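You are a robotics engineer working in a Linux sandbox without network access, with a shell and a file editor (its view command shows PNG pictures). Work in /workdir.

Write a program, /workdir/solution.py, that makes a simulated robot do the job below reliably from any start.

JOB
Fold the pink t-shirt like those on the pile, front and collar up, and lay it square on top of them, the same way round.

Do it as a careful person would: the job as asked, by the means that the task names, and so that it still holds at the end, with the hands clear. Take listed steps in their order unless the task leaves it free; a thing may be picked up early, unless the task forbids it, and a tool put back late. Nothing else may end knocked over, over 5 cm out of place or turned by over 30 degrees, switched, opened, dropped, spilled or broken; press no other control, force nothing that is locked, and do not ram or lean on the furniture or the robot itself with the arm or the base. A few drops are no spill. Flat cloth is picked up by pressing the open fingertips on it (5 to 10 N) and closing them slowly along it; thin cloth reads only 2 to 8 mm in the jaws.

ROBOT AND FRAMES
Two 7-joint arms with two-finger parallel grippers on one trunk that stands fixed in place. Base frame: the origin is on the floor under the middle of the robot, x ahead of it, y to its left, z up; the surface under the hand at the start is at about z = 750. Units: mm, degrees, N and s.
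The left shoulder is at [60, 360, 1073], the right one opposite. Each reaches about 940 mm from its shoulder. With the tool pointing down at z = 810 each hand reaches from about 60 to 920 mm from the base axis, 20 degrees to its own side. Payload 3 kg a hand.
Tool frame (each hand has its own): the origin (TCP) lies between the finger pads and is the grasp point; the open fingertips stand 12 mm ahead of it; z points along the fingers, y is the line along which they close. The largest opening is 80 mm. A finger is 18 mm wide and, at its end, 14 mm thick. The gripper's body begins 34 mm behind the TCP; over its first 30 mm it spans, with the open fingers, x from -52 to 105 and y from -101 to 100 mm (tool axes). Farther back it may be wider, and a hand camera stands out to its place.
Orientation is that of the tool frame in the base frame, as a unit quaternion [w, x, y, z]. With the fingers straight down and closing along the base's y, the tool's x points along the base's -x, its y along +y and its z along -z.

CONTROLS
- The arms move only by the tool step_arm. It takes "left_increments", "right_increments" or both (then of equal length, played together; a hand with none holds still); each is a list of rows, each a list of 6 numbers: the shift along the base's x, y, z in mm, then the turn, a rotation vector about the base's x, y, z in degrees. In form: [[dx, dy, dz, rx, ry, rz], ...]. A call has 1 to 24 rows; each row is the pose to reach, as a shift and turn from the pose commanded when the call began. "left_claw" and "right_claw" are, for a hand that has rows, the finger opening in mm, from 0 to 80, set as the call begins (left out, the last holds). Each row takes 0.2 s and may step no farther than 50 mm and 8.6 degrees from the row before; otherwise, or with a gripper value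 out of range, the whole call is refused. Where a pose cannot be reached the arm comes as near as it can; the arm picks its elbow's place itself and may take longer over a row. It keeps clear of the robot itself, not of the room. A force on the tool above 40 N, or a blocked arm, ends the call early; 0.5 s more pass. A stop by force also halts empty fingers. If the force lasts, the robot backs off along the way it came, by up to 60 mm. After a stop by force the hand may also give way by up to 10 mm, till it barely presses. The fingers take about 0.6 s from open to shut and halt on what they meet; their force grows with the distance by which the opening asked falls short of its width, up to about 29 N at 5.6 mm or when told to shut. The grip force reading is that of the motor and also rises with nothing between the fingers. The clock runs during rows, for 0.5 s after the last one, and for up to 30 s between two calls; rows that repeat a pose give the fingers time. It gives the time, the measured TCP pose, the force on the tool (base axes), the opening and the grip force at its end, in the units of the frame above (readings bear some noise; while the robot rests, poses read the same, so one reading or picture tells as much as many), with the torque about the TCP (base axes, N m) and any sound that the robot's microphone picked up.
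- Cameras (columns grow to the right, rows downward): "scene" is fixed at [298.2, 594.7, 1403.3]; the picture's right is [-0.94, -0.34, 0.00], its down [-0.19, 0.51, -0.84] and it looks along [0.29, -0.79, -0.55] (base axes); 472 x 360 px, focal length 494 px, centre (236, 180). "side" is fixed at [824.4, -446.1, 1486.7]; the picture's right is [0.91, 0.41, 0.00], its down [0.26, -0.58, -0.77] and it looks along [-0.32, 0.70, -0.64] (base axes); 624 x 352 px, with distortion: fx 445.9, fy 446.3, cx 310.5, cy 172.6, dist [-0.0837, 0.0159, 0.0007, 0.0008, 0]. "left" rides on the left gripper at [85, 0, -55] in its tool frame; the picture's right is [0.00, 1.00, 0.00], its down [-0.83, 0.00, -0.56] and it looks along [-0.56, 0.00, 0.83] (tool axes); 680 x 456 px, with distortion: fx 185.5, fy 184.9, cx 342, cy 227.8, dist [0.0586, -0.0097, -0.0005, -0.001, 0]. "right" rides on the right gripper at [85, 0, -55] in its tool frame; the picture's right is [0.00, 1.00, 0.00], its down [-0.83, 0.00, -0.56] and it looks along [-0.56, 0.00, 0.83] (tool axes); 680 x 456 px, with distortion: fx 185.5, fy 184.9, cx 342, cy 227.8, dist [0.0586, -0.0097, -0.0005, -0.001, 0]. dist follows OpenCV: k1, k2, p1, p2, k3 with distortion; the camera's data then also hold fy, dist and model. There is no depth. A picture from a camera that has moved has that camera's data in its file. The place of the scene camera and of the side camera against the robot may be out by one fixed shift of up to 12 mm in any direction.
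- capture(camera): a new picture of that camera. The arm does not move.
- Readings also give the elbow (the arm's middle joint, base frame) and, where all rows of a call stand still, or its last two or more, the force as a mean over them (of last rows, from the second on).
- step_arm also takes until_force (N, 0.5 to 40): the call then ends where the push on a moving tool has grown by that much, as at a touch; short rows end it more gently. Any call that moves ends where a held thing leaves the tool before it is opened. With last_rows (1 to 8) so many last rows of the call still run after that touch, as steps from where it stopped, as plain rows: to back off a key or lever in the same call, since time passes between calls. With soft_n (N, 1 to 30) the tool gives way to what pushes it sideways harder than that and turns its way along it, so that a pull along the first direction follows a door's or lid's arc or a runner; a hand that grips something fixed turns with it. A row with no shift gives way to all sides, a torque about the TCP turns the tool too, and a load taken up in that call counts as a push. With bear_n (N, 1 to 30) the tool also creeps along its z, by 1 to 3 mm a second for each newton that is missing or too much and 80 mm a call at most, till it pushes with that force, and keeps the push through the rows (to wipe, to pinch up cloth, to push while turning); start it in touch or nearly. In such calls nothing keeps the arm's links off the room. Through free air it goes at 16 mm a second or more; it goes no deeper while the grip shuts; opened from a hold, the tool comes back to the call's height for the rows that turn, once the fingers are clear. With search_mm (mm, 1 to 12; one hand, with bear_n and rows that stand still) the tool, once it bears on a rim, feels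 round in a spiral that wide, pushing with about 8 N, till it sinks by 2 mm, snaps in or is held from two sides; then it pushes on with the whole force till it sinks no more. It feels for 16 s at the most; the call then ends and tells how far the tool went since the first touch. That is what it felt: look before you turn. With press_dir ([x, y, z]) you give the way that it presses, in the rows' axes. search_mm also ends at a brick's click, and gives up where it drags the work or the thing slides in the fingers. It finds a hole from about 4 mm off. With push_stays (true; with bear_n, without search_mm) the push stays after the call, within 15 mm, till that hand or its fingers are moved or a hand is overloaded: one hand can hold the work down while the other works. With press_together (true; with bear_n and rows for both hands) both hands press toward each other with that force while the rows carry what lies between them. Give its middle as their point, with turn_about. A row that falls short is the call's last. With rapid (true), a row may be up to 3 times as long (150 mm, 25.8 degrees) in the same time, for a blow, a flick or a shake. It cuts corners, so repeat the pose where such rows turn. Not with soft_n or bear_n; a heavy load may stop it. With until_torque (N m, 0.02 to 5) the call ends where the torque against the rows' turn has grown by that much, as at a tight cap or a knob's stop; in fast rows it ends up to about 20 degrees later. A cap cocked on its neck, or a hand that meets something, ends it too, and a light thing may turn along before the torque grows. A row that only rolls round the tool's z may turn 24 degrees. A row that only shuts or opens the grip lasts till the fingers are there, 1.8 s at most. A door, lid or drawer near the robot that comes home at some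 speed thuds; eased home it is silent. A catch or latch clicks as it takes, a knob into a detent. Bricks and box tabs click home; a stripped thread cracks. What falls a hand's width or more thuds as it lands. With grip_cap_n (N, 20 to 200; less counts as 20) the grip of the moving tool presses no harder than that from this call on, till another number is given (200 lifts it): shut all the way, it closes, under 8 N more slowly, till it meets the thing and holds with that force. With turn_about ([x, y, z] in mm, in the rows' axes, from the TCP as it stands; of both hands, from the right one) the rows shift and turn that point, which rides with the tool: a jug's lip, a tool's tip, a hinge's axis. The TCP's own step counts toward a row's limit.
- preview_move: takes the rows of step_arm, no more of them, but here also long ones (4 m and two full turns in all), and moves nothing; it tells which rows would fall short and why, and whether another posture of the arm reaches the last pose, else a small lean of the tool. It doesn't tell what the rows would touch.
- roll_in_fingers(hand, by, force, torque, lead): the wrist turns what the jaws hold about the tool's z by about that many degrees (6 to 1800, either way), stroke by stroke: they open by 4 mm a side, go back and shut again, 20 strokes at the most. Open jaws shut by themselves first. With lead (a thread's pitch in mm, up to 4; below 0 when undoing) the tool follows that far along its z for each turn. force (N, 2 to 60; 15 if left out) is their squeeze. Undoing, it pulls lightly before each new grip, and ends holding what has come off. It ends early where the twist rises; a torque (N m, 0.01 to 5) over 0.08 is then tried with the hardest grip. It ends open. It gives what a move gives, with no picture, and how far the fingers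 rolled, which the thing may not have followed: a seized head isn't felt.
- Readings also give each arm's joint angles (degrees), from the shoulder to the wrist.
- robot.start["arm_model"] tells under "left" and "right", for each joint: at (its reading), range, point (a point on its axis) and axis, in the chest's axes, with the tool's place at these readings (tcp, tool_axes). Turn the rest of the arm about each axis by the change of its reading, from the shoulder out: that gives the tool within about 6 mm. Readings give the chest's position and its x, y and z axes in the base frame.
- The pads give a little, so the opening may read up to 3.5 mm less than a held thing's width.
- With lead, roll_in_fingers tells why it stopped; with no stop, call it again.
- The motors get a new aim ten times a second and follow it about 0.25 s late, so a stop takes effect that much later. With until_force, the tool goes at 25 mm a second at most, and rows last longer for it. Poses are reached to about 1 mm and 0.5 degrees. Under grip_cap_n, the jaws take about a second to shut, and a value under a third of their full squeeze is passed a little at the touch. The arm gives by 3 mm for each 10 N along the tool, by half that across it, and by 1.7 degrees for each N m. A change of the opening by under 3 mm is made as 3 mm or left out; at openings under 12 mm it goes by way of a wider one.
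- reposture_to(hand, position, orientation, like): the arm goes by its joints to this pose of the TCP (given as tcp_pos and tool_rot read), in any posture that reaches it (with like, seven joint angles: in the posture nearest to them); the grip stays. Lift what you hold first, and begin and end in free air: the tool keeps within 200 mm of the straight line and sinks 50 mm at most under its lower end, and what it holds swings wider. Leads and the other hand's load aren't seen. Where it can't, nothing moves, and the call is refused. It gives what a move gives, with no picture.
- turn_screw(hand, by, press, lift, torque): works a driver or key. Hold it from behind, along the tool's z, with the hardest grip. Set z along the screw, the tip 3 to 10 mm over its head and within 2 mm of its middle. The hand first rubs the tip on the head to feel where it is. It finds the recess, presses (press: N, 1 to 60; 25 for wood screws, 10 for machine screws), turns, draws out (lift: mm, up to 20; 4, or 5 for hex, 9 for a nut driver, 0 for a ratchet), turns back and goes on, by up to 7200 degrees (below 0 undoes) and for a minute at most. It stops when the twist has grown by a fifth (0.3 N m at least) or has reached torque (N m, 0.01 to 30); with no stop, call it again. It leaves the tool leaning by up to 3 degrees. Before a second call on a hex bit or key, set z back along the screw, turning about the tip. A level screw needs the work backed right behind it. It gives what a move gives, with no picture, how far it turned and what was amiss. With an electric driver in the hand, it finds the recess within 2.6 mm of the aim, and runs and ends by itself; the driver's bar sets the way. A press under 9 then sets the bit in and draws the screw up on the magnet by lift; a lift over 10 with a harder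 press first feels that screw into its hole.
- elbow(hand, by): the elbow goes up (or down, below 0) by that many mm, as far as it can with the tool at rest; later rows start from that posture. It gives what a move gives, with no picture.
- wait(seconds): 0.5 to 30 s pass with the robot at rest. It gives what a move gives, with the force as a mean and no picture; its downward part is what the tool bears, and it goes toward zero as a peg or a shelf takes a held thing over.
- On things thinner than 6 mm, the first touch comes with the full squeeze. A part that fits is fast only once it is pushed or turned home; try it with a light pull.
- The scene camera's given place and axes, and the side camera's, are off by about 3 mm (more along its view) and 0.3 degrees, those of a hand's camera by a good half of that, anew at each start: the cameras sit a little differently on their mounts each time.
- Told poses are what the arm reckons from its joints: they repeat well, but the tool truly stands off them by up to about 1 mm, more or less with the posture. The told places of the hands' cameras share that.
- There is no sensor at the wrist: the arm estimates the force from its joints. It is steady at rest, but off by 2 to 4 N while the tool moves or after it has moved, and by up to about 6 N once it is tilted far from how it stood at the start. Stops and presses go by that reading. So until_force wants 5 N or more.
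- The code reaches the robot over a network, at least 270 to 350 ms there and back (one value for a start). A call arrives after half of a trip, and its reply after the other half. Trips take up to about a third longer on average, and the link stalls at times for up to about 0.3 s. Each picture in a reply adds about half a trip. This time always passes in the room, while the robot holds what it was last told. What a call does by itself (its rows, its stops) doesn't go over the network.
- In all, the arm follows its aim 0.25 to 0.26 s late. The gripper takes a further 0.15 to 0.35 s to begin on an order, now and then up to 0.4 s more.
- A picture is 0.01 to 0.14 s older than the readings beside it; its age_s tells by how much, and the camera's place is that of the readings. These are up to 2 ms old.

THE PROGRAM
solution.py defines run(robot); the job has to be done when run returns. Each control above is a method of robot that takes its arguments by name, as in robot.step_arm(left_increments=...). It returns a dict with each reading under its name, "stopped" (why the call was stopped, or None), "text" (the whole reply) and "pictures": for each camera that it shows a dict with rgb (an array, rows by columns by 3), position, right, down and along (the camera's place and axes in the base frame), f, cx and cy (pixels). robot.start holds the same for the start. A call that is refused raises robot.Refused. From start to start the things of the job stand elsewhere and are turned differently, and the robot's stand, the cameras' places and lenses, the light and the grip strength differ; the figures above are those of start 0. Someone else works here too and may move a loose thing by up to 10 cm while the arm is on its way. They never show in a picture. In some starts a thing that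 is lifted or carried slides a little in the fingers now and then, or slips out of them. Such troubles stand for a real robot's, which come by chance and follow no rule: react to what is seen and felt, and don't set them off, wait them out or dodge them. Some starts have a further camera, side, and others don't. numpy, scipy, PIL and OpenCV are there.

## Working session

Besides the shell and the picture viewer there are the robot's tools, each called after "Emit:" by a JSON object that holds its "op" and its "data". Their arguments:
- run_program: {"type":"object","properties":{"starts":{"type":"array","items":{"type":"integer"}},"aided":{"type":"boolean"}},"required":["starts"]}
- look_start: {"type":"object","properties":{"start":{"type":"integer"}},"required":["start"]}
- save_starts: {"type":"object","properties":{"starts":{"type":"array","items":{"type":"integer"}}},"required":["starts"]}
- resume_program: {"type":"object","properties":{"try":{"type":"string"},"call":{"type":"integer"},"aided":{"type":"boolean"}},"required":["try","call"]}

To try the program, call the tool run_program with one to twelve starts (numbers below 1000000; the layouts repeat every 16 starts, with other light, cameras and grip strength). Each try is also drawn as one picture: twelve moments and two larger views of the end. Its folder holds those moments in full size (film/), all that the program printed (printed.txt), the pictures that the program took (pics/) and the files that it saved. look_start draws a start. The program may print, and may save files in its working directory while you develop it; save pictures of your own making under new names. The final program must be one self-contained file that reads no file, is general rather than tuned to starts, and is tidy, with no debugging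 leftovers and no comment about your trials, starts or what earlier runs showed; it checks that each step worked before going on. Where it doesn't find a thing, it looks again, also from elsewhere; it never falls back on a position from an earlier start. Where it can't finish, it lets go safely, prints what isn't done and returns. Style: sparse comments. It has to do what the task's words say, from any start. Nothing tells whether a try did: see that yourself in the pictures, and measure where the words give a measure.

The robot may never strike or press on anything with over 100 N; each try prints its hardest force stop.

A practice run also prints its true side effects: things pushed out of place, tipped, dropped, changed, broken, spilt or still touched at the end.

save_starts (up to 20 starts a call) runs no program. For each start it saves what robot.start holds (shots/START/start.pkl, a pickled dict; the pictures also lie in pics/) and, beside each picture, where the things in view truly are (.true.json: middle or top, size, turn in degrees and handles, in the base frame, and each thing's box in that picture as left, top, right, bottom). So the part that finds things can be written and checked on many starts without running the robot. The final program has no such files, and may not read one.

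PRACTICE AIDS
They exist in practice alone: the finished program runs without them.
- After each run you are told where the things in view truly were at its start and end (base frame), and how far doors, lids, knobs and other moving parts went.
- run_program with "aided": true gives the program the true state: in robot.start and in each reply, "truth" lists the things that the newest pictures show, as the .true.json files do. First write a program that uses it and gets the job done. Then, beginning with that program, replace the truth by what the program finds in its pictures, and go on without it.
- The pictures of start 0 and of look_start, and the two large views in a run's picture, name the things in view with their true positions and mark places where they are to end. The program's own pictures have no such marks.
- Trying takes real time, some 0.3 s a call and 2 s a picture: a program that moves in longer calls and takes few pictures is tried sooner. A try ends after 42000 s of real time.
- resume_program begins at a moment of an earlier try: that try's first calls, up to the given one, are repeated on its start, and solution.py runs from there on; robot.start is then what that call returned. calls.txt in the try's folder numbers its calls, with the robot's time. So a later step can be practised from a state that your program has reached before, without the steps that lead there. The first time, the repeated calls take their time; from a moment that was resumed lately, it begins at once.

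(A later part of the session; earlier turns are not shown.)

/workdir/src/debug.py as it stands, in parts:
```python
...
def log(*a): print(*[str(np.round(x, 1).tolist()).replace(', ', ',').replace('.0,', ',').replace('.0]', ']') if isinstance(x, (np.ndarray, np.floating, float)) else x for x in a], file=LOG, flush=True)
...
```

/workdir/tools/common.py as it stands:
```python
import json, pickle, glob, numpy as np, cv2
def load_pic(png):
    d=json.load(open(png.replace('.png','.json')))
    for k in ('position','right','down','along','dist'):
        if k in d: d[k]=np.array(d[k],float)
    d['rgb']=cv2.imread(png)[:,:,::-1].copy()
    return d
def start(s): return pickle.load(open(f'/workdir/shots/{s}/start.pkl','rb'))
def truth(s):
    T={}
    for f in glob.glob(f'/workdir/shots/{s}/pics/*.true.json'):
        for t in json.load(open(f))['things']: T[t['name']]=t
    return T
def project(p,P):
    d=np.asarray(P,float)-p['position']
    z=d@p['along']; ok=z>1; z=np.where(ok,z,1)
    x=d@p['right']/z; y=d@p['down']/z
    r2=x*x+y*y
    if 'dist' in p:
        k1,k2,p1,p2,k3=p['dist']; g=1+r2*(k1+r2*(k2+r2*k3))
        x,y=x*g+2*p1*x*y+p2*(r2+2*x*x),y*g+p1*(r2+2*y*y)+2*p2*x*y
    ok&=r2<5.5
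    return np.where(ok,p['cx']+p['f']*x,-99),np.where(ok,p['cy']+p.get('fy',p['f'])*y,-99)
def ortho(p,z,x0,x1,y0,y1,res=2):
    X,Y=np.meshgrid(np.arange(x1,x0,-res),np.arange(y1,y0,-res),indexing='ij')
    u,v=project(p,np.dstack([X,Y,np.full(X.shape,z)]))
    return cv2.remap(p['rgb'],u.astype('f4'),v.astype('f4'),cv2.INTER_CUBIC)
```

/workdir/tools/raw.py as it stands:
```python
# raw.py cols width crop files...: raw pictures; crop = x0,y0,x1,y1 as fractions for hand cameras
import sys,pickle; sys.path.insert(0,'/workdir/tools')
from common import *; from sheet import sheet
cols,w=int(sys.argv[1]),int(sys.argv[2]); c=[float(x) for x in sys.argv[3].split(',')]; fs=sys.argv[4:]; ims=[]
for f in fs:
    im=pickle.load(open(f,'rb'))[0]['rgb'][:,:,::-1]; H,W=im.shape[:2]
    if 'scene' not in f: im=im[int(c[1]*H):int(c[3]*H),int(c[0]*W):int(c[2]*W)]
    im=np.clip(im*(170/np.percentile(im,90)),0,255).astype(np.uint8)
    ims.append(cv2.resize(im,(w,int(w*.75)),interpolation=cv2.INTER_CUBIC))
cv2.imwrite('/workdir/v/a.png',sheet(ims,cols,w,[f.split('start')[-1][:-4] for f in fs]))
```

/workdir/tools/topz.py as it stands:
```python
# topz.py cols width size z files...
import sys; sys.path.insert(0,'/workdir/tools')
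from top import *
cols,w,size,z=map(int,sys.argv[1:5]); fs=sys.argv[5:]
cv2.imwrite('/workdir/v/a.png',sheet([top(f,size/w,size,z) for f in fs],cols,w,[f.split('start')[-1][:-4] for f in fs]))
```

View /workdir/v/a.png

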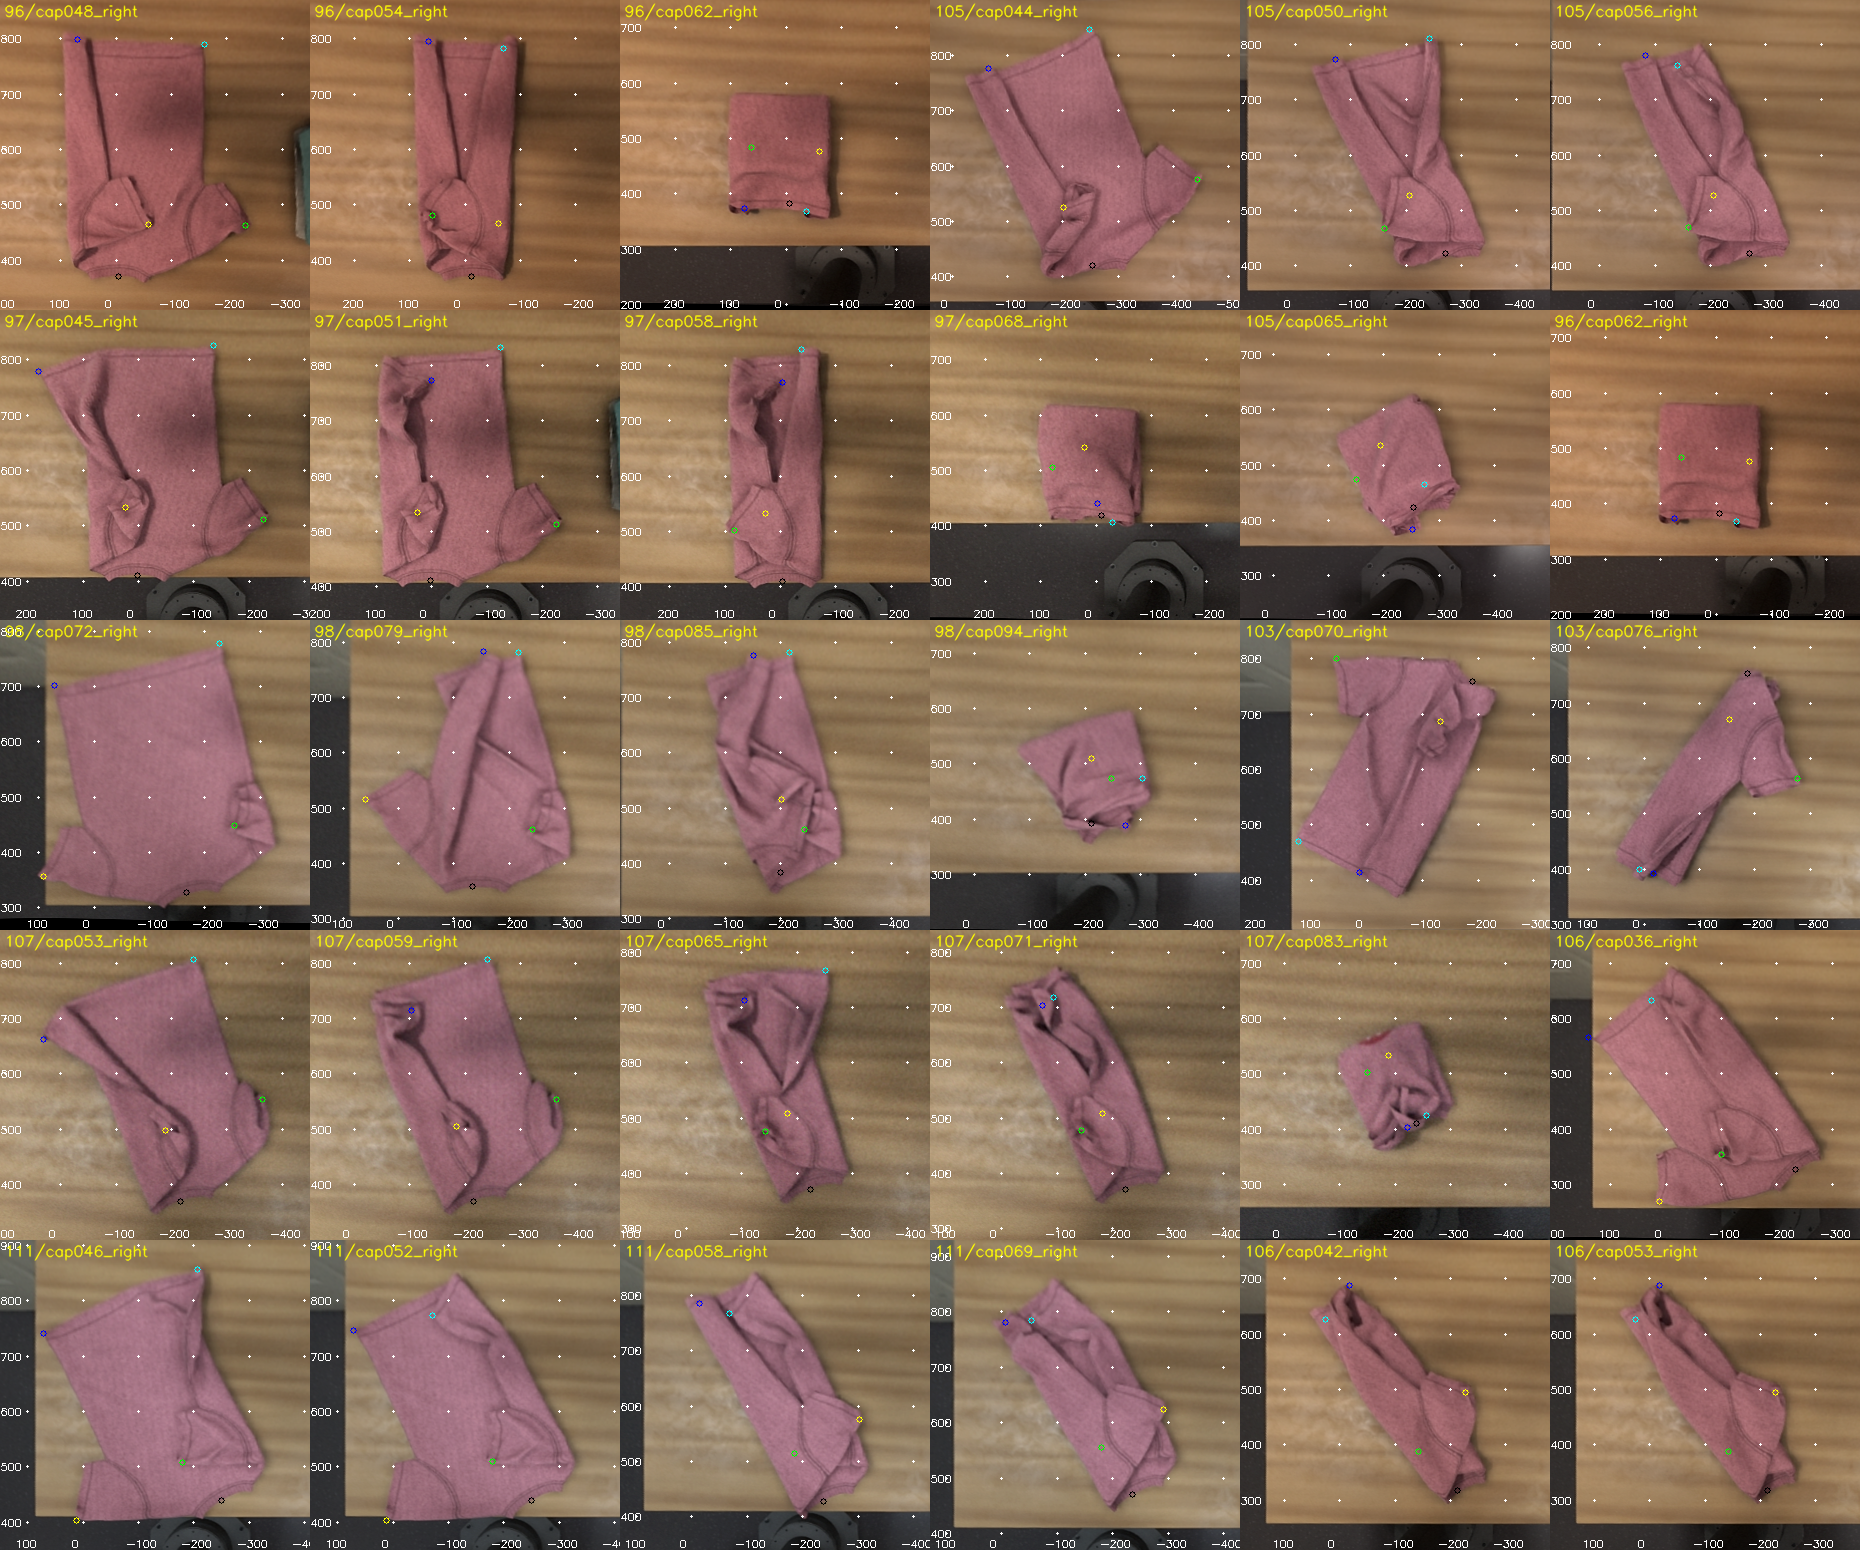

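```bash
cd /workdir && R=runs/015_start; grep -E "^#(4[2-9]|5[0-9]|6[0-2]) |TRUNK" ${R}96/log.txt | cut -c1-170 | tail -19; echo; grep -E "^#(59|6[0-6]) " ${R}111/log.txt | cut -c1-170; echo; grep -E "^#(4[3-9]|50) " ${R}106/log.txt | cut -c1-170; python tools/raw.py 3 620 0.25,0.05,0.85,0.72 ${R}96/cap047_left.pkl ${R}96/cap053_left.pkl ${R}96/cap054_right.pkl ${R}96/peek059_left.pkl ${R}96/cap061_left.pkl ${R}96/peek068_scene.pkl
```

```text
  TRUNK err 10.4 [733.9,12.7] 2.2 scale [73.6,101.3]
#42 cap right [[803,146,756],[791,-160,758],[461,-233,753],[460,226,761]] neck [370,-9,752] open 0.96 top 772.0
  TRUNK err 3.1 [579.9,1.7] 179.0 scale [105.5,98.8]
#43 press<pinch t=106.4 +3.4 6r 13s l [477,214,764] f[-2,0,7] g37.6 j3=0 | r [522,-399,1162] f[0,2,-1] g26.3 j3=-1 
#44 pinch<fold t=109.6 +3.2 6r 51s l [477,214,764] f[-2,-1,7] g3.4 j3=0 
#45 fold<fold_side t=112.2 +2.6 8r 50s l [473,-21,776] f[0,0,1] g3.4 j3=1 
#46 look<let_go t=119.9 +7.7 10r 118s l [597,184,1162] f[0,0,-1] g26.3 j3=-6 | r [598,-177,1161] f[0,2,0] g26.3 j3=10 
#48 cap right [[798,70,755],[789,-159,759],[462,-233,753],[464,-59,767]] neck [371,-4,752] open 0.74 top 783.0
#49 press<pinch t=123.1 +3.2 6r 16s l [522,402,1161] f[-1,-1,0] g26.3 j3=-15 | r [472,-216,765] f[0,3,8] g38.3 j3=5 
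#50 pinch<fold t=129.9 +6.8 6r 138s r [472,-216,765] f[0,3,8] g3.8 j3=4 
#51 fold<fold_side t=132.9 +3.0 10r 49s r [475,37,780] f[1,0,0] g3.6 j3=12 
#52 look<let_go t=136.9 +4.0 10r 46s l [598,184,1161] f[-1,-2,0] g26.3 j3=-4 | r [597,-179,1162] f[0,4,0] g25.6 j3=9 
#54 cap right [[795,66,755],[783,-69,756],[480,58,775],[467,-61,765]] neck [371,-12,752] open 0.49 top 789.0
#55 press<pinch t=140.4 +3.5 8r 18s l [785,81,769] f[1,0,2] g42.2 j3=9 | r [771,-85,769] f[2,2,3] g41.6 j3=20 
#56 press<pinch t=141.4 +1.0 1r 22s l [785,81,768] f[0,0,6] g42.2 j3=9 | r [772,-85,768] f[1,3,6] g41.8 j3=20 
#57 pinch<fold t=144.8 +3.4 6r 81s l [785,80,767] f[0,-1,5] g3.5 j3=9 | r [772,-85,768] f[2,1,5] g4.9 j3=20 
#58 fold<fold_half t=149.2 +4.4 14r 97s l [411,94,789] f[0,-1,2] g3.4 j3=29 | r [408,-70,790] f[1,1,1] g4.9 j3=33 
#60 look<let_go t=154.4 +5.2 11r 84s l [511,187,1162] f[-1,0,0] g26.4 j3=45 | r [511,-175,1162] f[2,2,-2] g25.9 j3=69 
#62 cap right [[374,75,774],[368,-36,772],[483,62,770],[477,-60,761]] neck [382,-6,752] open 0.25 top 793.0

#59 press<pinch t=158.0 +3.8 9r 18s l [768,-8,768] f[0,-2,5] g42.0 j3=16 | r [819,-138,768] f[1,1,1] g41.6 j3=-3 
#60 press<pinch t=159.0 +1.0 1r 27s l [768,-8,768] f[0,-2,5] g42.0 j3=16 | r [820,-138,766] f[1,1,3] g41.6 j3=-3 
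#61 press<pinch t=160.0 +1.0 1r 26s l [768,-8,768] f[0,-2,5] g42.0 j3=16 | r [820,-138,766] f[0,0,6] g41.6 j3=-3 
#62 pinch<fold t=162.8 +2.8 6r 72s l [767,-8,768] f[1,-3,5] g4.8 j3=16 | r [821,-139,765] f[0,0,6] g0.0 j3=-3 
#63 press<pinch t=165.2 +2.4 4r 54s r [815,-143,768] f[0,0,1] g50.4 j3=-1 
#64 press<pinch t=166.2 +1.0 1r 24s r [815,-143,766] f[-1,0,3] g50.4 j3=-1 
#65 press<pinch t=167.2 +1.0 1r 25s r [815,-143,765] f[-1,0,7] g50.4 j3=-1 
#66 pinch<fold t=174.0 +6.8 6r 207s r [816,-144,766] f[0,-1,7] g0.0 j3=-1 

#43 press<pinch t=118.1 +3.8 10r 17s l [612,56,768] f[2,-2,1] g43.6 j3=14 | r [624,-114,766] f[0,0,0] g44.2 j3=-5 
#44 press<pinch t=119.1 +1.0 1r 24s l [612,56,765] f[1,-2,2] g43.6 j3=14 | r [624,-114,765] f[1,0,-1] g44.2 j3=-5 
#45 press<pinch t=120.1 +1.0 1r 25s l [612,56,764] f[1,-1,5] g43.6 j3=14 | r [625,-113,764] f[-2,0,5] g44.4 j3=-5 
#46 pinch<fold t=122.7 +2.6 6r 27s l [611,55,764] f[-2,-1,5] g0.0 j3=14 | r [624,-115,764] f[-3,-5,7] g0.0 j3=-5 
#47 press<pinch t=124.4 +1.7 4r 14s l [607,52,768] f[0,-2,0] g52.4 j3=14 | r [619,-117,767] f[-1,0,1] g51.6 j3=-5 
#48 press<pinch t=125.4 +1.0 1r 17s l [607,52,766] f[1,-1,1] g52.4 j3=14 | r [619,-117,765] f[0,-1,0] g51.6 j3=-5 
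#49 press<pinch t=126.4 +1.0 1r 16s l [607,52,764] f[2,0,4] g52.4 j3=14 | r [619,-117,764] f[-3,-2,6] g51.6 j3=-5 
#50 pinch<fold t=129.2 +2.8 6r 49s l [606,51,764] f[-2,0,6] g0.0 j3=14 | r [620,-118,764] f[-3,-2,8] g0.0 j3=-5 
```

View /workdir/v/a.png

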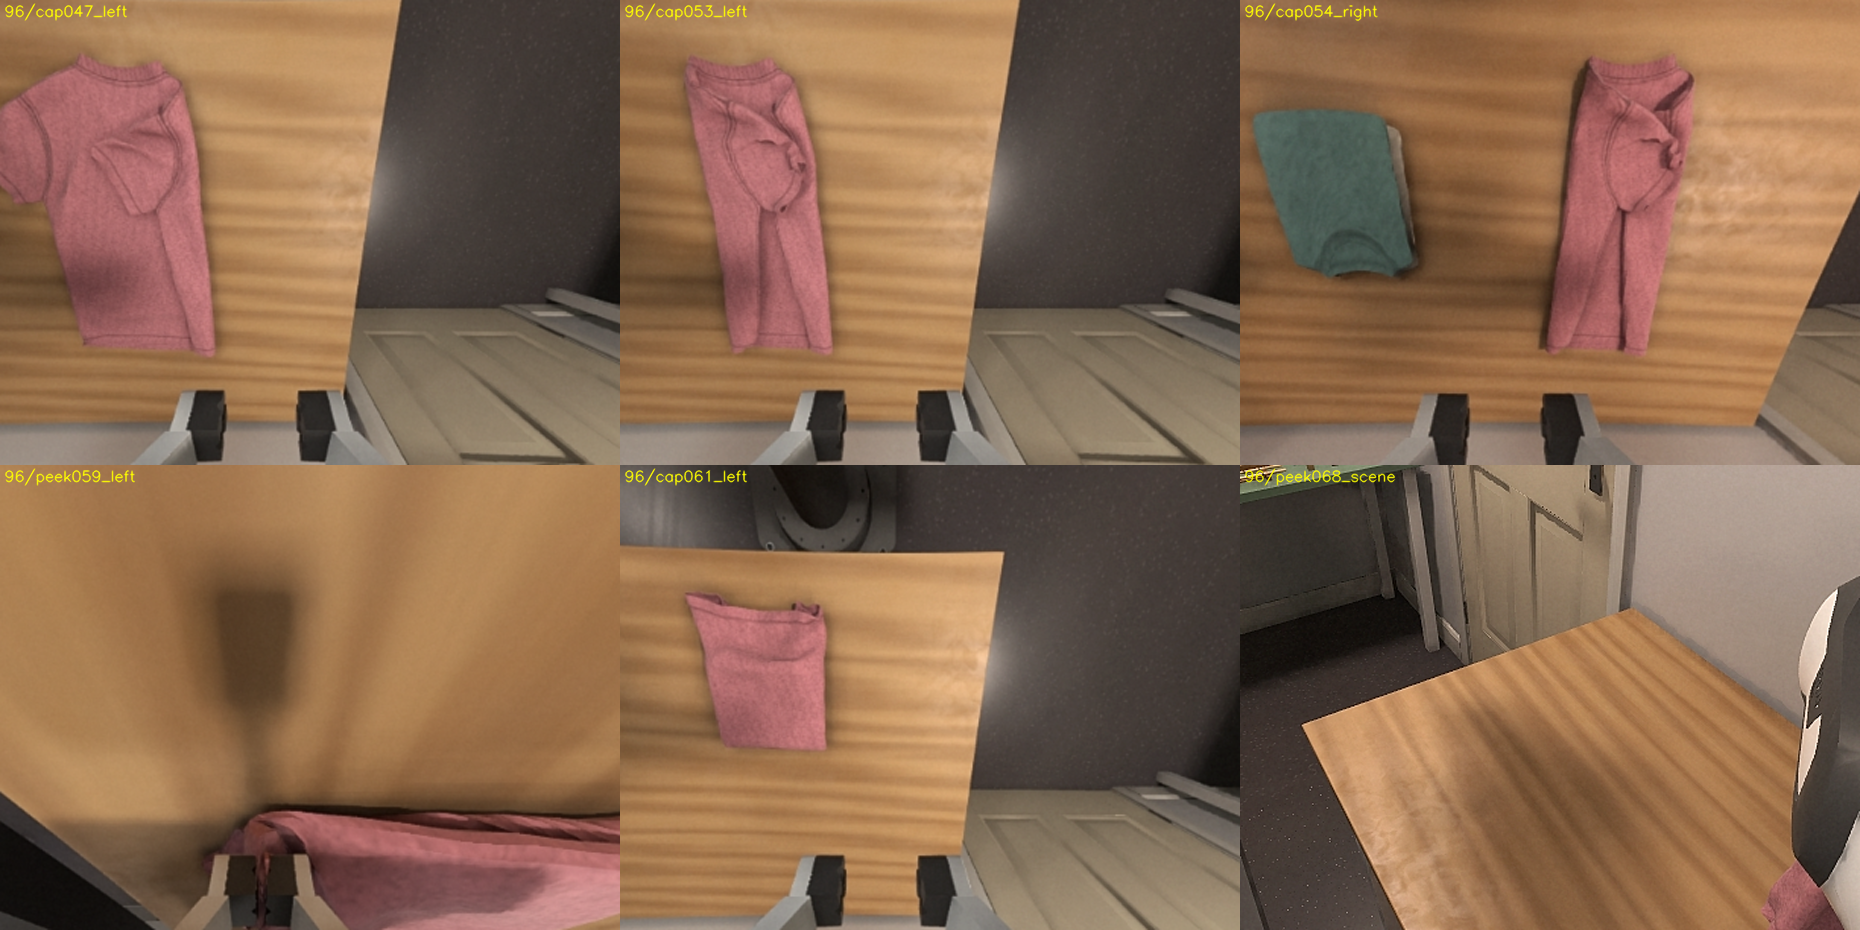

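```bash
cd /workdir && R=runs/015_start; ls ${R}{96,97,105,107}/peek* | tr '\n' ' '; for s in 96 97 105 107; do grep -E "stack|cap right|SLAB" ${R}$s/log.txt | grep -A8 -m1 -B2 "pinch<stack" | cut -c1-150; echo; done; python tools/raw.py 4 470 0.0,0.0,1.0,1.0 ${R}96/peek0{68,69,71,72}* $(ls ${R}97/peek* | sed -n 2,5p) $(ls ${R}105/peek* | sed -n 2,5p)  $(ls ${R}107/peek* | sed -n 2,5p)
```

```text
runs/015_start105/peek062_left.pkl runs/015_start105/peek071_scene.pkl runs/015_start105/peek072_left.pkl runs/015_start105/peek074_scene.pkl runs/015_start105/peek075_right.pkl runs/015_start105/peek082_scene.pkl runs/015_start105/peek083_left.pkl runs/015_start105/peek085_scene.pkl runs/015_start105/peek086_right.pkl runs/015_start107/peek080_left.pkl runs/015_start107/peek089_scene.pkl runs/015_start107/peek090_left.pkl runs/015_start107/peek092_scene.pkl runs/015_start107/peek093_right.pkl runs/015_start107/peek099_scene.pkl runs/015_start107/peek100_left.pkl runs/015_start107/peek102_scene.pkl runs/015_start107/peek103_right.pkl runs/015_start96/peek059_left.pkl runs/015_start96/peek068_scene.pkl runs/015_start96/peek069_left.pkl runs/015_start96/peek071_scene.pkl runs/015_start96/peek072_right.pkl runs/015_start96/peek078_scene.pkl runs/015_start96/peek079_left.pkl runs/015_start96/peek081_scene.pkl runs/015_start96/peek082_right.pkl runs/015_start97/peek064_left.pkl runs/015_start97/peek074_scene.pkl runs/015_start97/peek075_left.pkl runs/015_start97/peek077_scene.pkl runs/015_start97/peek078_right.pkl runs/015_start97/peek085_scene.pkl runs/015_start97/peek086_left.pkl runs/015_start97/peek088_scene.pkl runs/015_start97/peek089_right.pkl   SLAB [474.6,8.1] angle 178.0 LxW 213.6 174.1 over 9.6 fill 99.4
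#64 cap right [[374,75,774],[368,-36,772],[483,62,770],[477,-60,761]] neck [382,-6,752] open 0.25 top 793.0
#66 pinch<stack t=163.8 +3.0 6r 135s r [560,4,771] f[1,1,8] g8.5 j3=47 
#67 stack t=169.1 +5.3 22r 247s r [677,-409,1030] f[1,2,-1] g8.3 j3=81 
#70 stack t=173.3 +4.2 12r 203s r [451,-419,818] f[5,1,7] g8.4 j3=73 
#73 stack t=179.3 +6.0 11r 162s r [596,-415,1091] f[1,2,0] g44.3 j3=78 
#74 cap right [[610,-353,793],[625,-434,800],[495,-356,807],[525,-472,810]] neck [612,-417,797] open 0.26 top 827.0
  SLAB [507.9,-407.6] angle 9.1 LxW 213.3 177.6 over 8.0 fill 99.7
#76 pinch<stack t=185.3 +3.0 6r 149s r [422,-422,812] f[1,1,4] g4.0 j3=73 
#77 stack t=189.4 +4.1 13r 151s r [678,-409,1030] f[0,3,-2] g3.8 j3=77 
#80 stack t=193.6 +4.2 12r 111s r [450,-419,816] f[2,0,3] g4.0 j3=70 

  SLAB [513,5] angle 180.0 LxW 208.2 170.8 over 10.9 fill 98.0
#70 cap right [[440,-3,759],[406,-30,766],[506,78,763],[541,21,765]] neck [418,-10,752] open 0.24 top 794.0
#72 pinch<stack t=177.4 +2.6 6r 119s r [606,6,772] f[-1,1,6] g5.2 j3=49 
#73 stack t=183.5 +6.1 23r 149s r [777,-409,1025] f[-2,0,0] g5.2 j3=64 
#76 stack t=187.6 +4.1 12r 114s r [555,-414,817] f[2,0,1] g5.2 j3=63 
#79 stack t=191.9 +4.3 11r 101s r [698,-411,1093] f[0,-2,-1] g44.0 j3=57 
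#80 cap right [[730,-348,794],[714,-447,811],[647,-333,823],[622,-389,802]] neck [742,-411,793] open 0.24 top 847.0
  SLAB [639,-404.7] angle 5.7 LxW 209.9 180.7 over 10.2 fill 97.6
#83 pinch<stack t=198.5 +2.6 6r 119s r [541,-414,812] f[0,0,2] g4.1 j3=62 
#84 stack t=201.9 +3.4 13r 114s r [778,-409,1028] f[-1,0,-3] g3.7 j3=63 
#87 stack t=206.1 +4.2 12r 90s r [553,-414,816] f[3,0,1] g3.7 j3=62 

  SLAB [500.2,-231.6] angle 200.9 LxW 212.6 169.2 over 12.8 fill 95.3
#67 cap right [[384,-251,755],[465,-274,764],[474,-150,768],[535,-194,766]] neck [423,-254,751] open 0.24 top 806.0
#69 pinch<stack t=177.5 +2.8 6r 133s r [589,-198,771] f[-3,-2,7] g4.4 j3=33 
#70 stack t=182.8 +5.3 22r 142s r [726,-664,1030] f[-1,0,0] g4.1 j3=32 
#73 stack t=187.1 +4.3 12r 112s r [499,-670,817] f[2,0,1] g4.1 j3=29 
#76 stack t=191.2 +4.1 8r 100s r [646,-667,1091] f[0,0,1] g44.2 j3=25 
#77 cap right [[660,-648,793],[650,-727,800],[590,-591,811],[563,-651,805]] neck [696,-679,793] open 0.23 top 838.0
  SLAB [589.2,-677.6] angle -2.8 LxW 210.3 169.4 over 7.3 fill 95.8
#80 pinch<stack t=198.1 +2.7 6r 122s r [500,-674,812] f[0,0,4] g4.8 j3=26 
#81 stack t=201.5 +3.4 13r 129s r [725,-665,1028] f[-1,-1,0] g4.8 j3=33 
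#84 stack t=205.9 +4.4 12r 97s r [500,-670,817] f[2,-1,1] g4.8 j3=29 

  SLAB [482.6,-204.9] angle 203.2 LxW 183.3 161.8 over 12.5 fill 97.7
#85 cap right [[404,-222,783],[425,-257,788],[502,-150,770],[534,-189,770]] neck [410,-238,751] open 0.21 top 814.0
#87 pinch<stack t=206.9 +1.6 1r 79s r [559,-171,774] f[0,1,11] g7.8 j3=20 
#88 stack t=212.6 +5.7 20r 270s r [615,-613,1001] f[1,0,-1] g7.4 j3=7 
#91 stack t=216.5 +3.9 11r 170s r [418,-617,819] f[4,2,4] g7.4 j3=6 
#94 stack t=221.9 +5.4 8r 95s r [548,-615,1092] f[0,1,0] g44.4 j3=10 
#95 cap right [[583,-557,795],[594,-603,798],[478,-561,803],[453,-630,804]] neck [585,-630,807] open 0.2 top 840.0
  SLAB [500,-622] angle 0.0 LxW 193.7 160.3 over 15.8 fill 98.3
#97 pinch<stack t=226.9 +1.9 1r 61s r [411,-624,815] f[1,0,7] g6.7 j3=4 
#98 stack t=230.3 +3.4 13r 76s r [620,-613,1010] f[-1,0,-1] g6.3 j3=9 
#101 stack t=234.3 +4.0 11r 81s r [411,-617,817] f[4,1,3] g6.3 j3=5 
```

View /workdir/v/a.png

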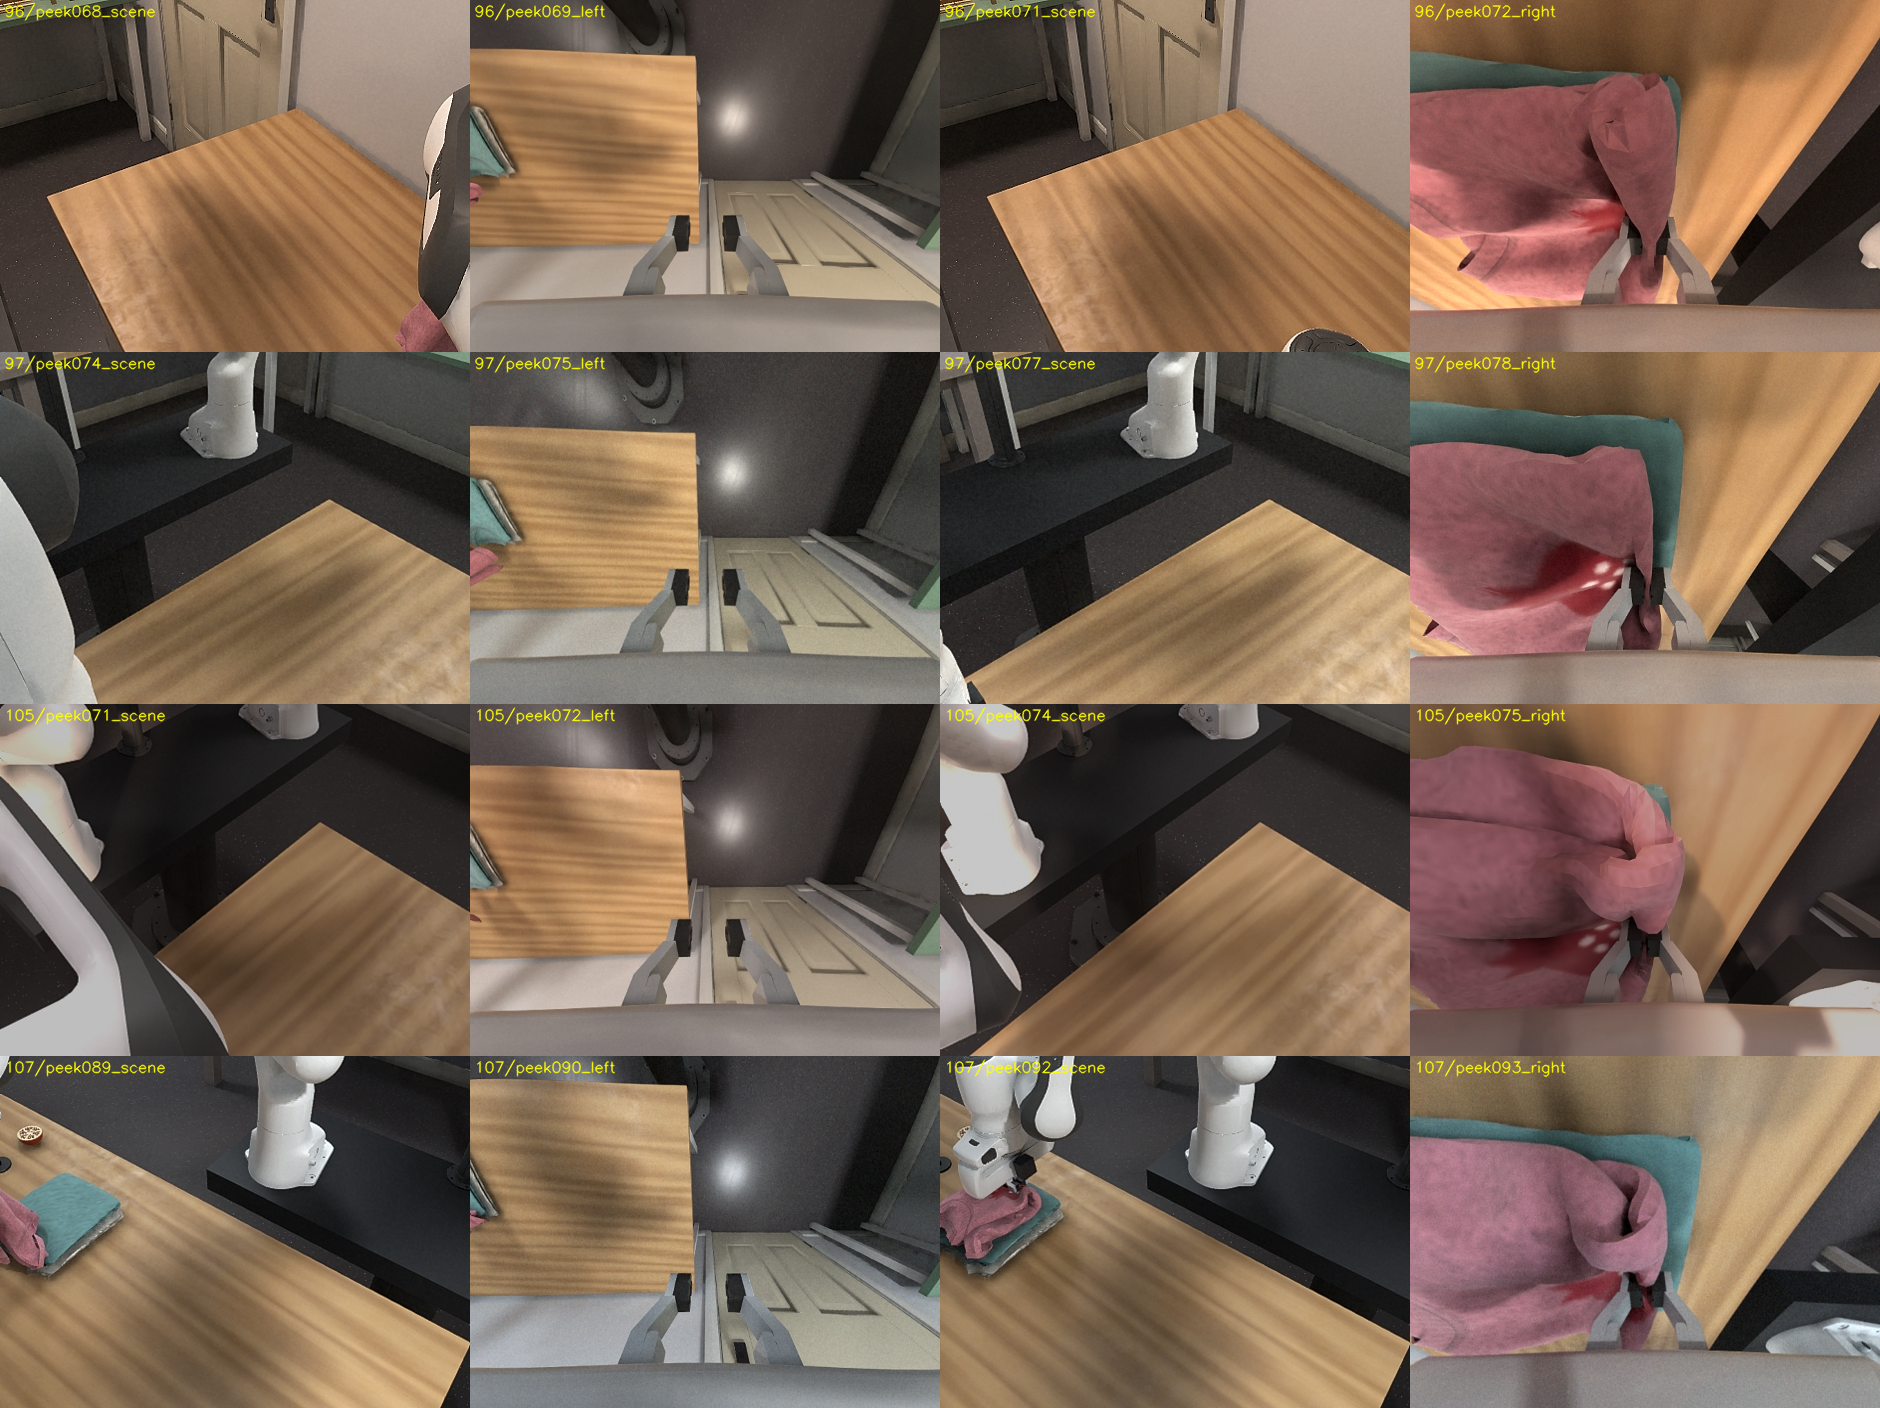

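```bash
cd /workdir && R=runs/015_start; grep -E "^#(3[2-7]|4[1-4]) " ${R}98/log.txt | cut -c1-135; sed -n '34,37p' ${R}98/calls.txt | cut -c1-420; grep -E "^#(59|99|10[01]) " ${R}109/log.txt | cut -c1-135;  sed -n '59p;101p' ${R}109/calls.txt | cut -c1-200; cat ${R}*/log.txt | grep "press<" | awk '{print $4}' | sort | uniq -c | sort -rn | head -5; grep -c "press<" ${R}96/log.txt
```

```text
#32 press<pinch t=87.1 +4.9 12r 14s l [756,-57,764] f[-2,1,3] g41.7 j3=22 | r [408,-325,764] f[-3,1,18] g41.7 j3=-2 
#33 press<pinch t=88.1 +1.0 1r 17s l [757,-57,764] f[-3,1,6] g42.0 j3=22 | r [406,-324,765] f[0,0,2] g41.7 j3=-2 
#34 press<pinch t=89.2 +1.1 1r 15s l [757,-57,764] f[-4,2,7] g42.0 j3=22 | r [407,-324,764] f[-6,-1,26] g41.7 j3=-2 
#35 press<pinch t=90.9 +1.7 1r 27s l [758,-57,764] f[0,0,5] g41.7 j3=22 | r [405,-325,766] f[0,-1,-2] g41.7 j3=-2 
#36 press<pinch t=92.0 +1.1 1r 16s l [758,-57,764] f[1,0,4] g41.7 j3=22 | r [406,-325,765] f[2,-2,3] g41.7 j3=-2 
#37 press<pinch t=93.1 +1.1 1r 20s l [758,-57,764] f[-3,-1,1] g41.7 j3=22 | r [408,-324,764] f[-1,-1,4] g41.7 j3=-1 stopped in row 1 (r
#41 press<pinch t=103.3 +4.8 12r 15s l [758,-58,765] f[-2,2,2] g41.7 j3=24 | r [407,-324,764] f[-5,-2,21] g41.7 j3=-2 
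#42 press<pinch t=104.3 +1.0 1r 20s l [758,-57,765] f[-4,2,6] g42.0 j3=24 | r [406,-324,765] f[-1,1,0] g41.7 j3=-3 
#43 press<pinch t=105.4 +1.1 1r 20s l [758,-57,765] f[-3,1,5] g42.0 j3=24 | r [407,-324,764] f[-1,0,2] g41.7 j3=-2 
#44 press<pinch t=106.7 +1.3 1r 26s l [758,-57,765] f[-3,2,2] g42.0 j3=24 | r [409,-323,764] f[0,0,9] g41.7 j3=-1 stopped in row 1 (rig
34 89.2 s step_arm
35 90.9 s step_arm
36 92.0 s step_arm
37 93.1 s step_arm
#59 press<pinch t=140.7 +4.0 9r 22s l [797,19,765] f[1,0,1] g41.5 j3=28 | r [858,-421,764] f[0,2,2] g42.2 j3=14 stopped in row 9 (left 
#99 press<pinch t=239.6 +3.7 7r 14s l [461,-153,763] f[2,-1,-1] g41.5 j3=17 | r [623,-358,765] f[-1,0,8] g42.0 j3=2 
#100 press<pinch t=240.6 +1.0 1r 15s l [461,-153,762] f[0,1,5] g41.8 j3=17 | r [623,-358,765] f[-1,1,9] g42.0 j3=2 
#101 pinch<spread t=241.8 +1.2 1r 22s l [462,-152,762] f[0,0,2] g10.8 j3=17 | r [624,-357,766] f[0,0,4] g22.1 j3=2 stopped in row 1 (le
59 140.7 s step_arm
101 241.8 s step_arm
     46 +1.0
     30 +1.1
     11 +3.2
     10 +4.1
     10 +3.1
15
```

```bash
cd /workdir && R=runs/015_start; python tools/topz.py 5 330 560 758 ${R}101/cap0{53,59,65,71,84}_right.pkl ${R}108/cap0{51,57,63,73}_right.pkl ${R}103/cap087_right.pkl; python - <<'E'
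import re,glob,collections
st=collections.defaultdict(list)
for f in glob.glob('/workdir/runs/015_*/log.txt'):
    L=[l for l in open(f) if re.match(r'#\d+ \S+ t=',l)]; first=None;n=0
    for l in L:
        w=l.split()[1]
        H=re.findall(r'([lr]) \[(-?\d+),(-?\d+),(\d+)\] f\[-?\d+,-?\d+,(-?\d+)\] g([\d.]+)',l)
        if w.startswith('press'):
            if first is None: first={h[0]:h for h in H if int(h[3])<830}
            n+=1
        elif w.startswith('pinch'):
            for h in H:
                if first and h[0] in first: st[w].append((int(first[h[0]][3])-762,int(first[h[0]][4]),int(h[3])-762,float(h[5])))
            first=None
        else: first=None
for w,v in st.items(): print(w,len(v),' '.join('%d/%dN>%d,g%.1f'%x for x in v[:26]))
E
```

```text
pinch<pick_up 19 13/3N>12,g6.6 14/5N>14,g8.4 8/8N>8,g7.6 8/5N>9,g7.0 6/6N>6,g7.6 14/5N>14,g8.5 14/7N>14,g7.9 6/6N>6,g6.2 15/4N>15,g8.5 14/5N>15,g8.4 4/4N>5,g6.0 14/6N>14,g7.2 14/5N>14,g9.4 5/2N>4,g7.0 15/6N>15,g8.9 13/2N>12,g7.4 14/5N>14,g8.5 5/2N>4,g4.8 14/2N>13,g8.1
pinch<take_lowest_point 36 4/1N>3,g4.8 2/3N>2,g4.2 4/7N>4,g7.0 3/4N>3,g4.4 3/1N>2,g4.0 2/5N>2,g4.2 5/10N>5,g6.2 3/6N>4,g4.4 5/3N>5,g3.4 2/6N>3,g4.8 4/7N>5,g7.2 3/8N>2,g7.0 3/6N>3,g4.6 1/2N>0,g3.6 2/3N>2,g6.7 3/4N>2,g4.8 3/4N>3,g5.2 3/6N>3,g3.6 4/6N>4,g5.2 3/3N>3,g6.9 2/4N>2,g4.8 4/5N>4,g4.7 2/4N>2,g5.5 3/0N>2,g4.3 2/9N>2,g3.9 5/3N>4,g5.9
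pinch<spread 44 4/8N>4,g4.6 1/1N>1,g3.7 3/5N>3,g3.7 3/4N>2,g4.1 3/1N>2,g6.0 3/8N>3,g4.3 4/4N>4,g5.5 1/2N>1,g3.6 4/5N>4,g5.8 0/1N>1,g3.6 3/2N>3,g5.5 1/3N>1,g3.8 2/-1N>2,g5.3 2/5N>2,g3.6 1/1N>1,g3.6 3/6N>3,g4.3 1/-1N>0,g10.8 3/8N>4,g22.1 1/1N>1,g3.6 3/5N>3,g4.4 3/5N>3,g6.8 3/7N>3,g4.0 2/6N>2,g4.0 3/3N>3,g3.6 2/0N>1,g4.2 2/2N>2,g4.8
pinch<lay_out 30 3/5N>3,g3.6 3/6N>3,g3.4 3/3N>3,g4.0 3/6N>3,g3.6 4/7N>4,g3.7 3/6N>3,g3.1 3/4N>3,g4.8 3/2N>3,g3.7 2/7N>2,g3.3 3/3N>2,g3.3 3/5N>2,g3.3 3/2N>3,g4.4 2/6N>2,g4.0 3/5N>3,g3.6 3/12N>3,g3.4 3/1N>2,g3.1 2/7N>2,g3.5 3/5N>3,g3.1 2/7N>2,g3.5 2/6N>2,g2.7 3/4N>3,g4.0 2/7N>3,g4.0 3/5N>2,g3.3 2/4N>2,g4.3 4/8N>4,g3.7 3/1N>2,g3.7
pinch<fold 59 2/7N>2,g3.4 3/8N>3,g3.8 7/2N>5,g3.5 7/3N>6,g4.9 4/4N>4,g3.8 3/7N>3,g4.2 3/5N>3,g3.6 3/4N>3,g3.4 6/1N>2,g0.0 4/0N>2,g0.0 6/0N>2,g0.0 5/1N>2,g0.0 3/7N>3,g4.1 3/4N>3,g3.1 3/5N>3,g4.8 7/4N>6,g3.4 7/0N>4,g2.4 4/10N>4,g5.2 5/6N>4,g2.2 4/8N>4,g3.3 3/5N>3,g4.1 6/3N>4,g4.4 6/-1N>2,g0.0 7/0N>5,g1.9 3/6N>3,g3.2 3/4N>3,g3.6
pinch<stack 13 8/6N>9,g8.5 50/5N>50,g4.0 10/7N>9,g4.4 52/3N>50,g4.8 12/12N>12,g7.8 53/8N>53,g6.7 10/10N>11,g8.2 52/7N>52,g7.3 13/17N>14,g8.2 54/10N>53,g6.9 10/6N>10,g5.2 51/1N>50,g4.1 12/8N>12,g8.1
```

View /workdir/v/a.png

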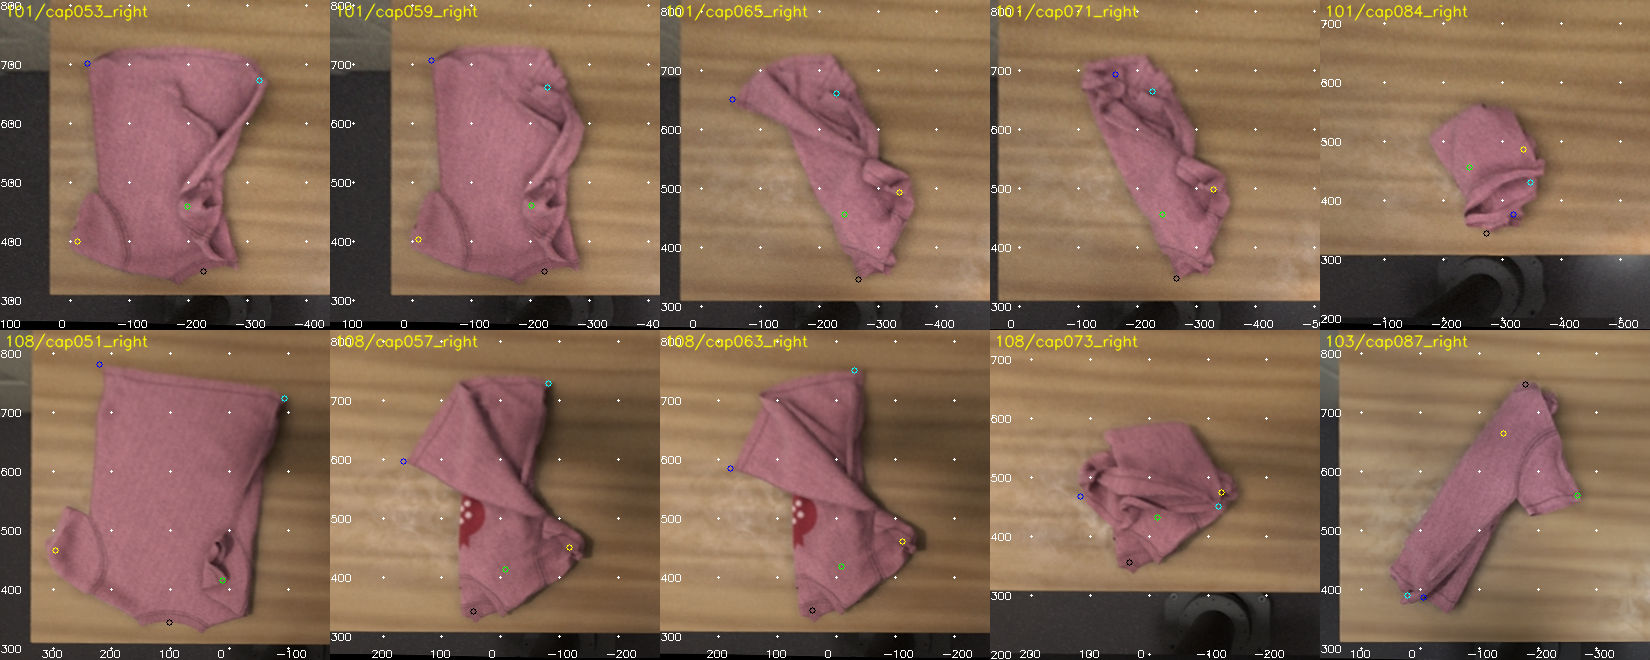

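```bash
cd /workdir
which gcc cc g++ clang tcc rustc go; nproc; python -c "
import importlib
for m in 'numba torch jax cython matplotlib cffi'.split():
    try: importlib.import_module(m); print(m,'yes')
    except Exception as e: print(m,'no')
"
```

```text
2
numba no
torch no
jax no
cython no
matplotlib no
cffi nowhich: no gcc in (/usr/local/sbin:/usr/local/bin:/usr/sbin:/usr/bin:/sbin:/bin)
which: no cc in (/usr/local/sbin:/usr/local/bin:/usr/sbin:/usr/bin:/sbin:/bin)
which: no g++ in (/usr/local/sbin:/usr/local/bin:/usr/sbin:/usr/bin:/sbin:/bin)
which: no clang in (/usr/local/sbin:/usr/local/bin:/usr/sbin:/usr/bin:/sbin:/bin)
which: no tcc in (/usr/local/sbin:/usr/local/bin:/usr/sbin:/usr/bin:/sbin:/bin)
which: no rustc in (/usr/local/sbin:/usr/local/bin:/usr/sbin:/usr/bin:/sbin:/bin)
which: no go in (/usr/local/sbin:/usr/local/bin:/usr/sbin:/usr/bin:/sbin:/bin)
```

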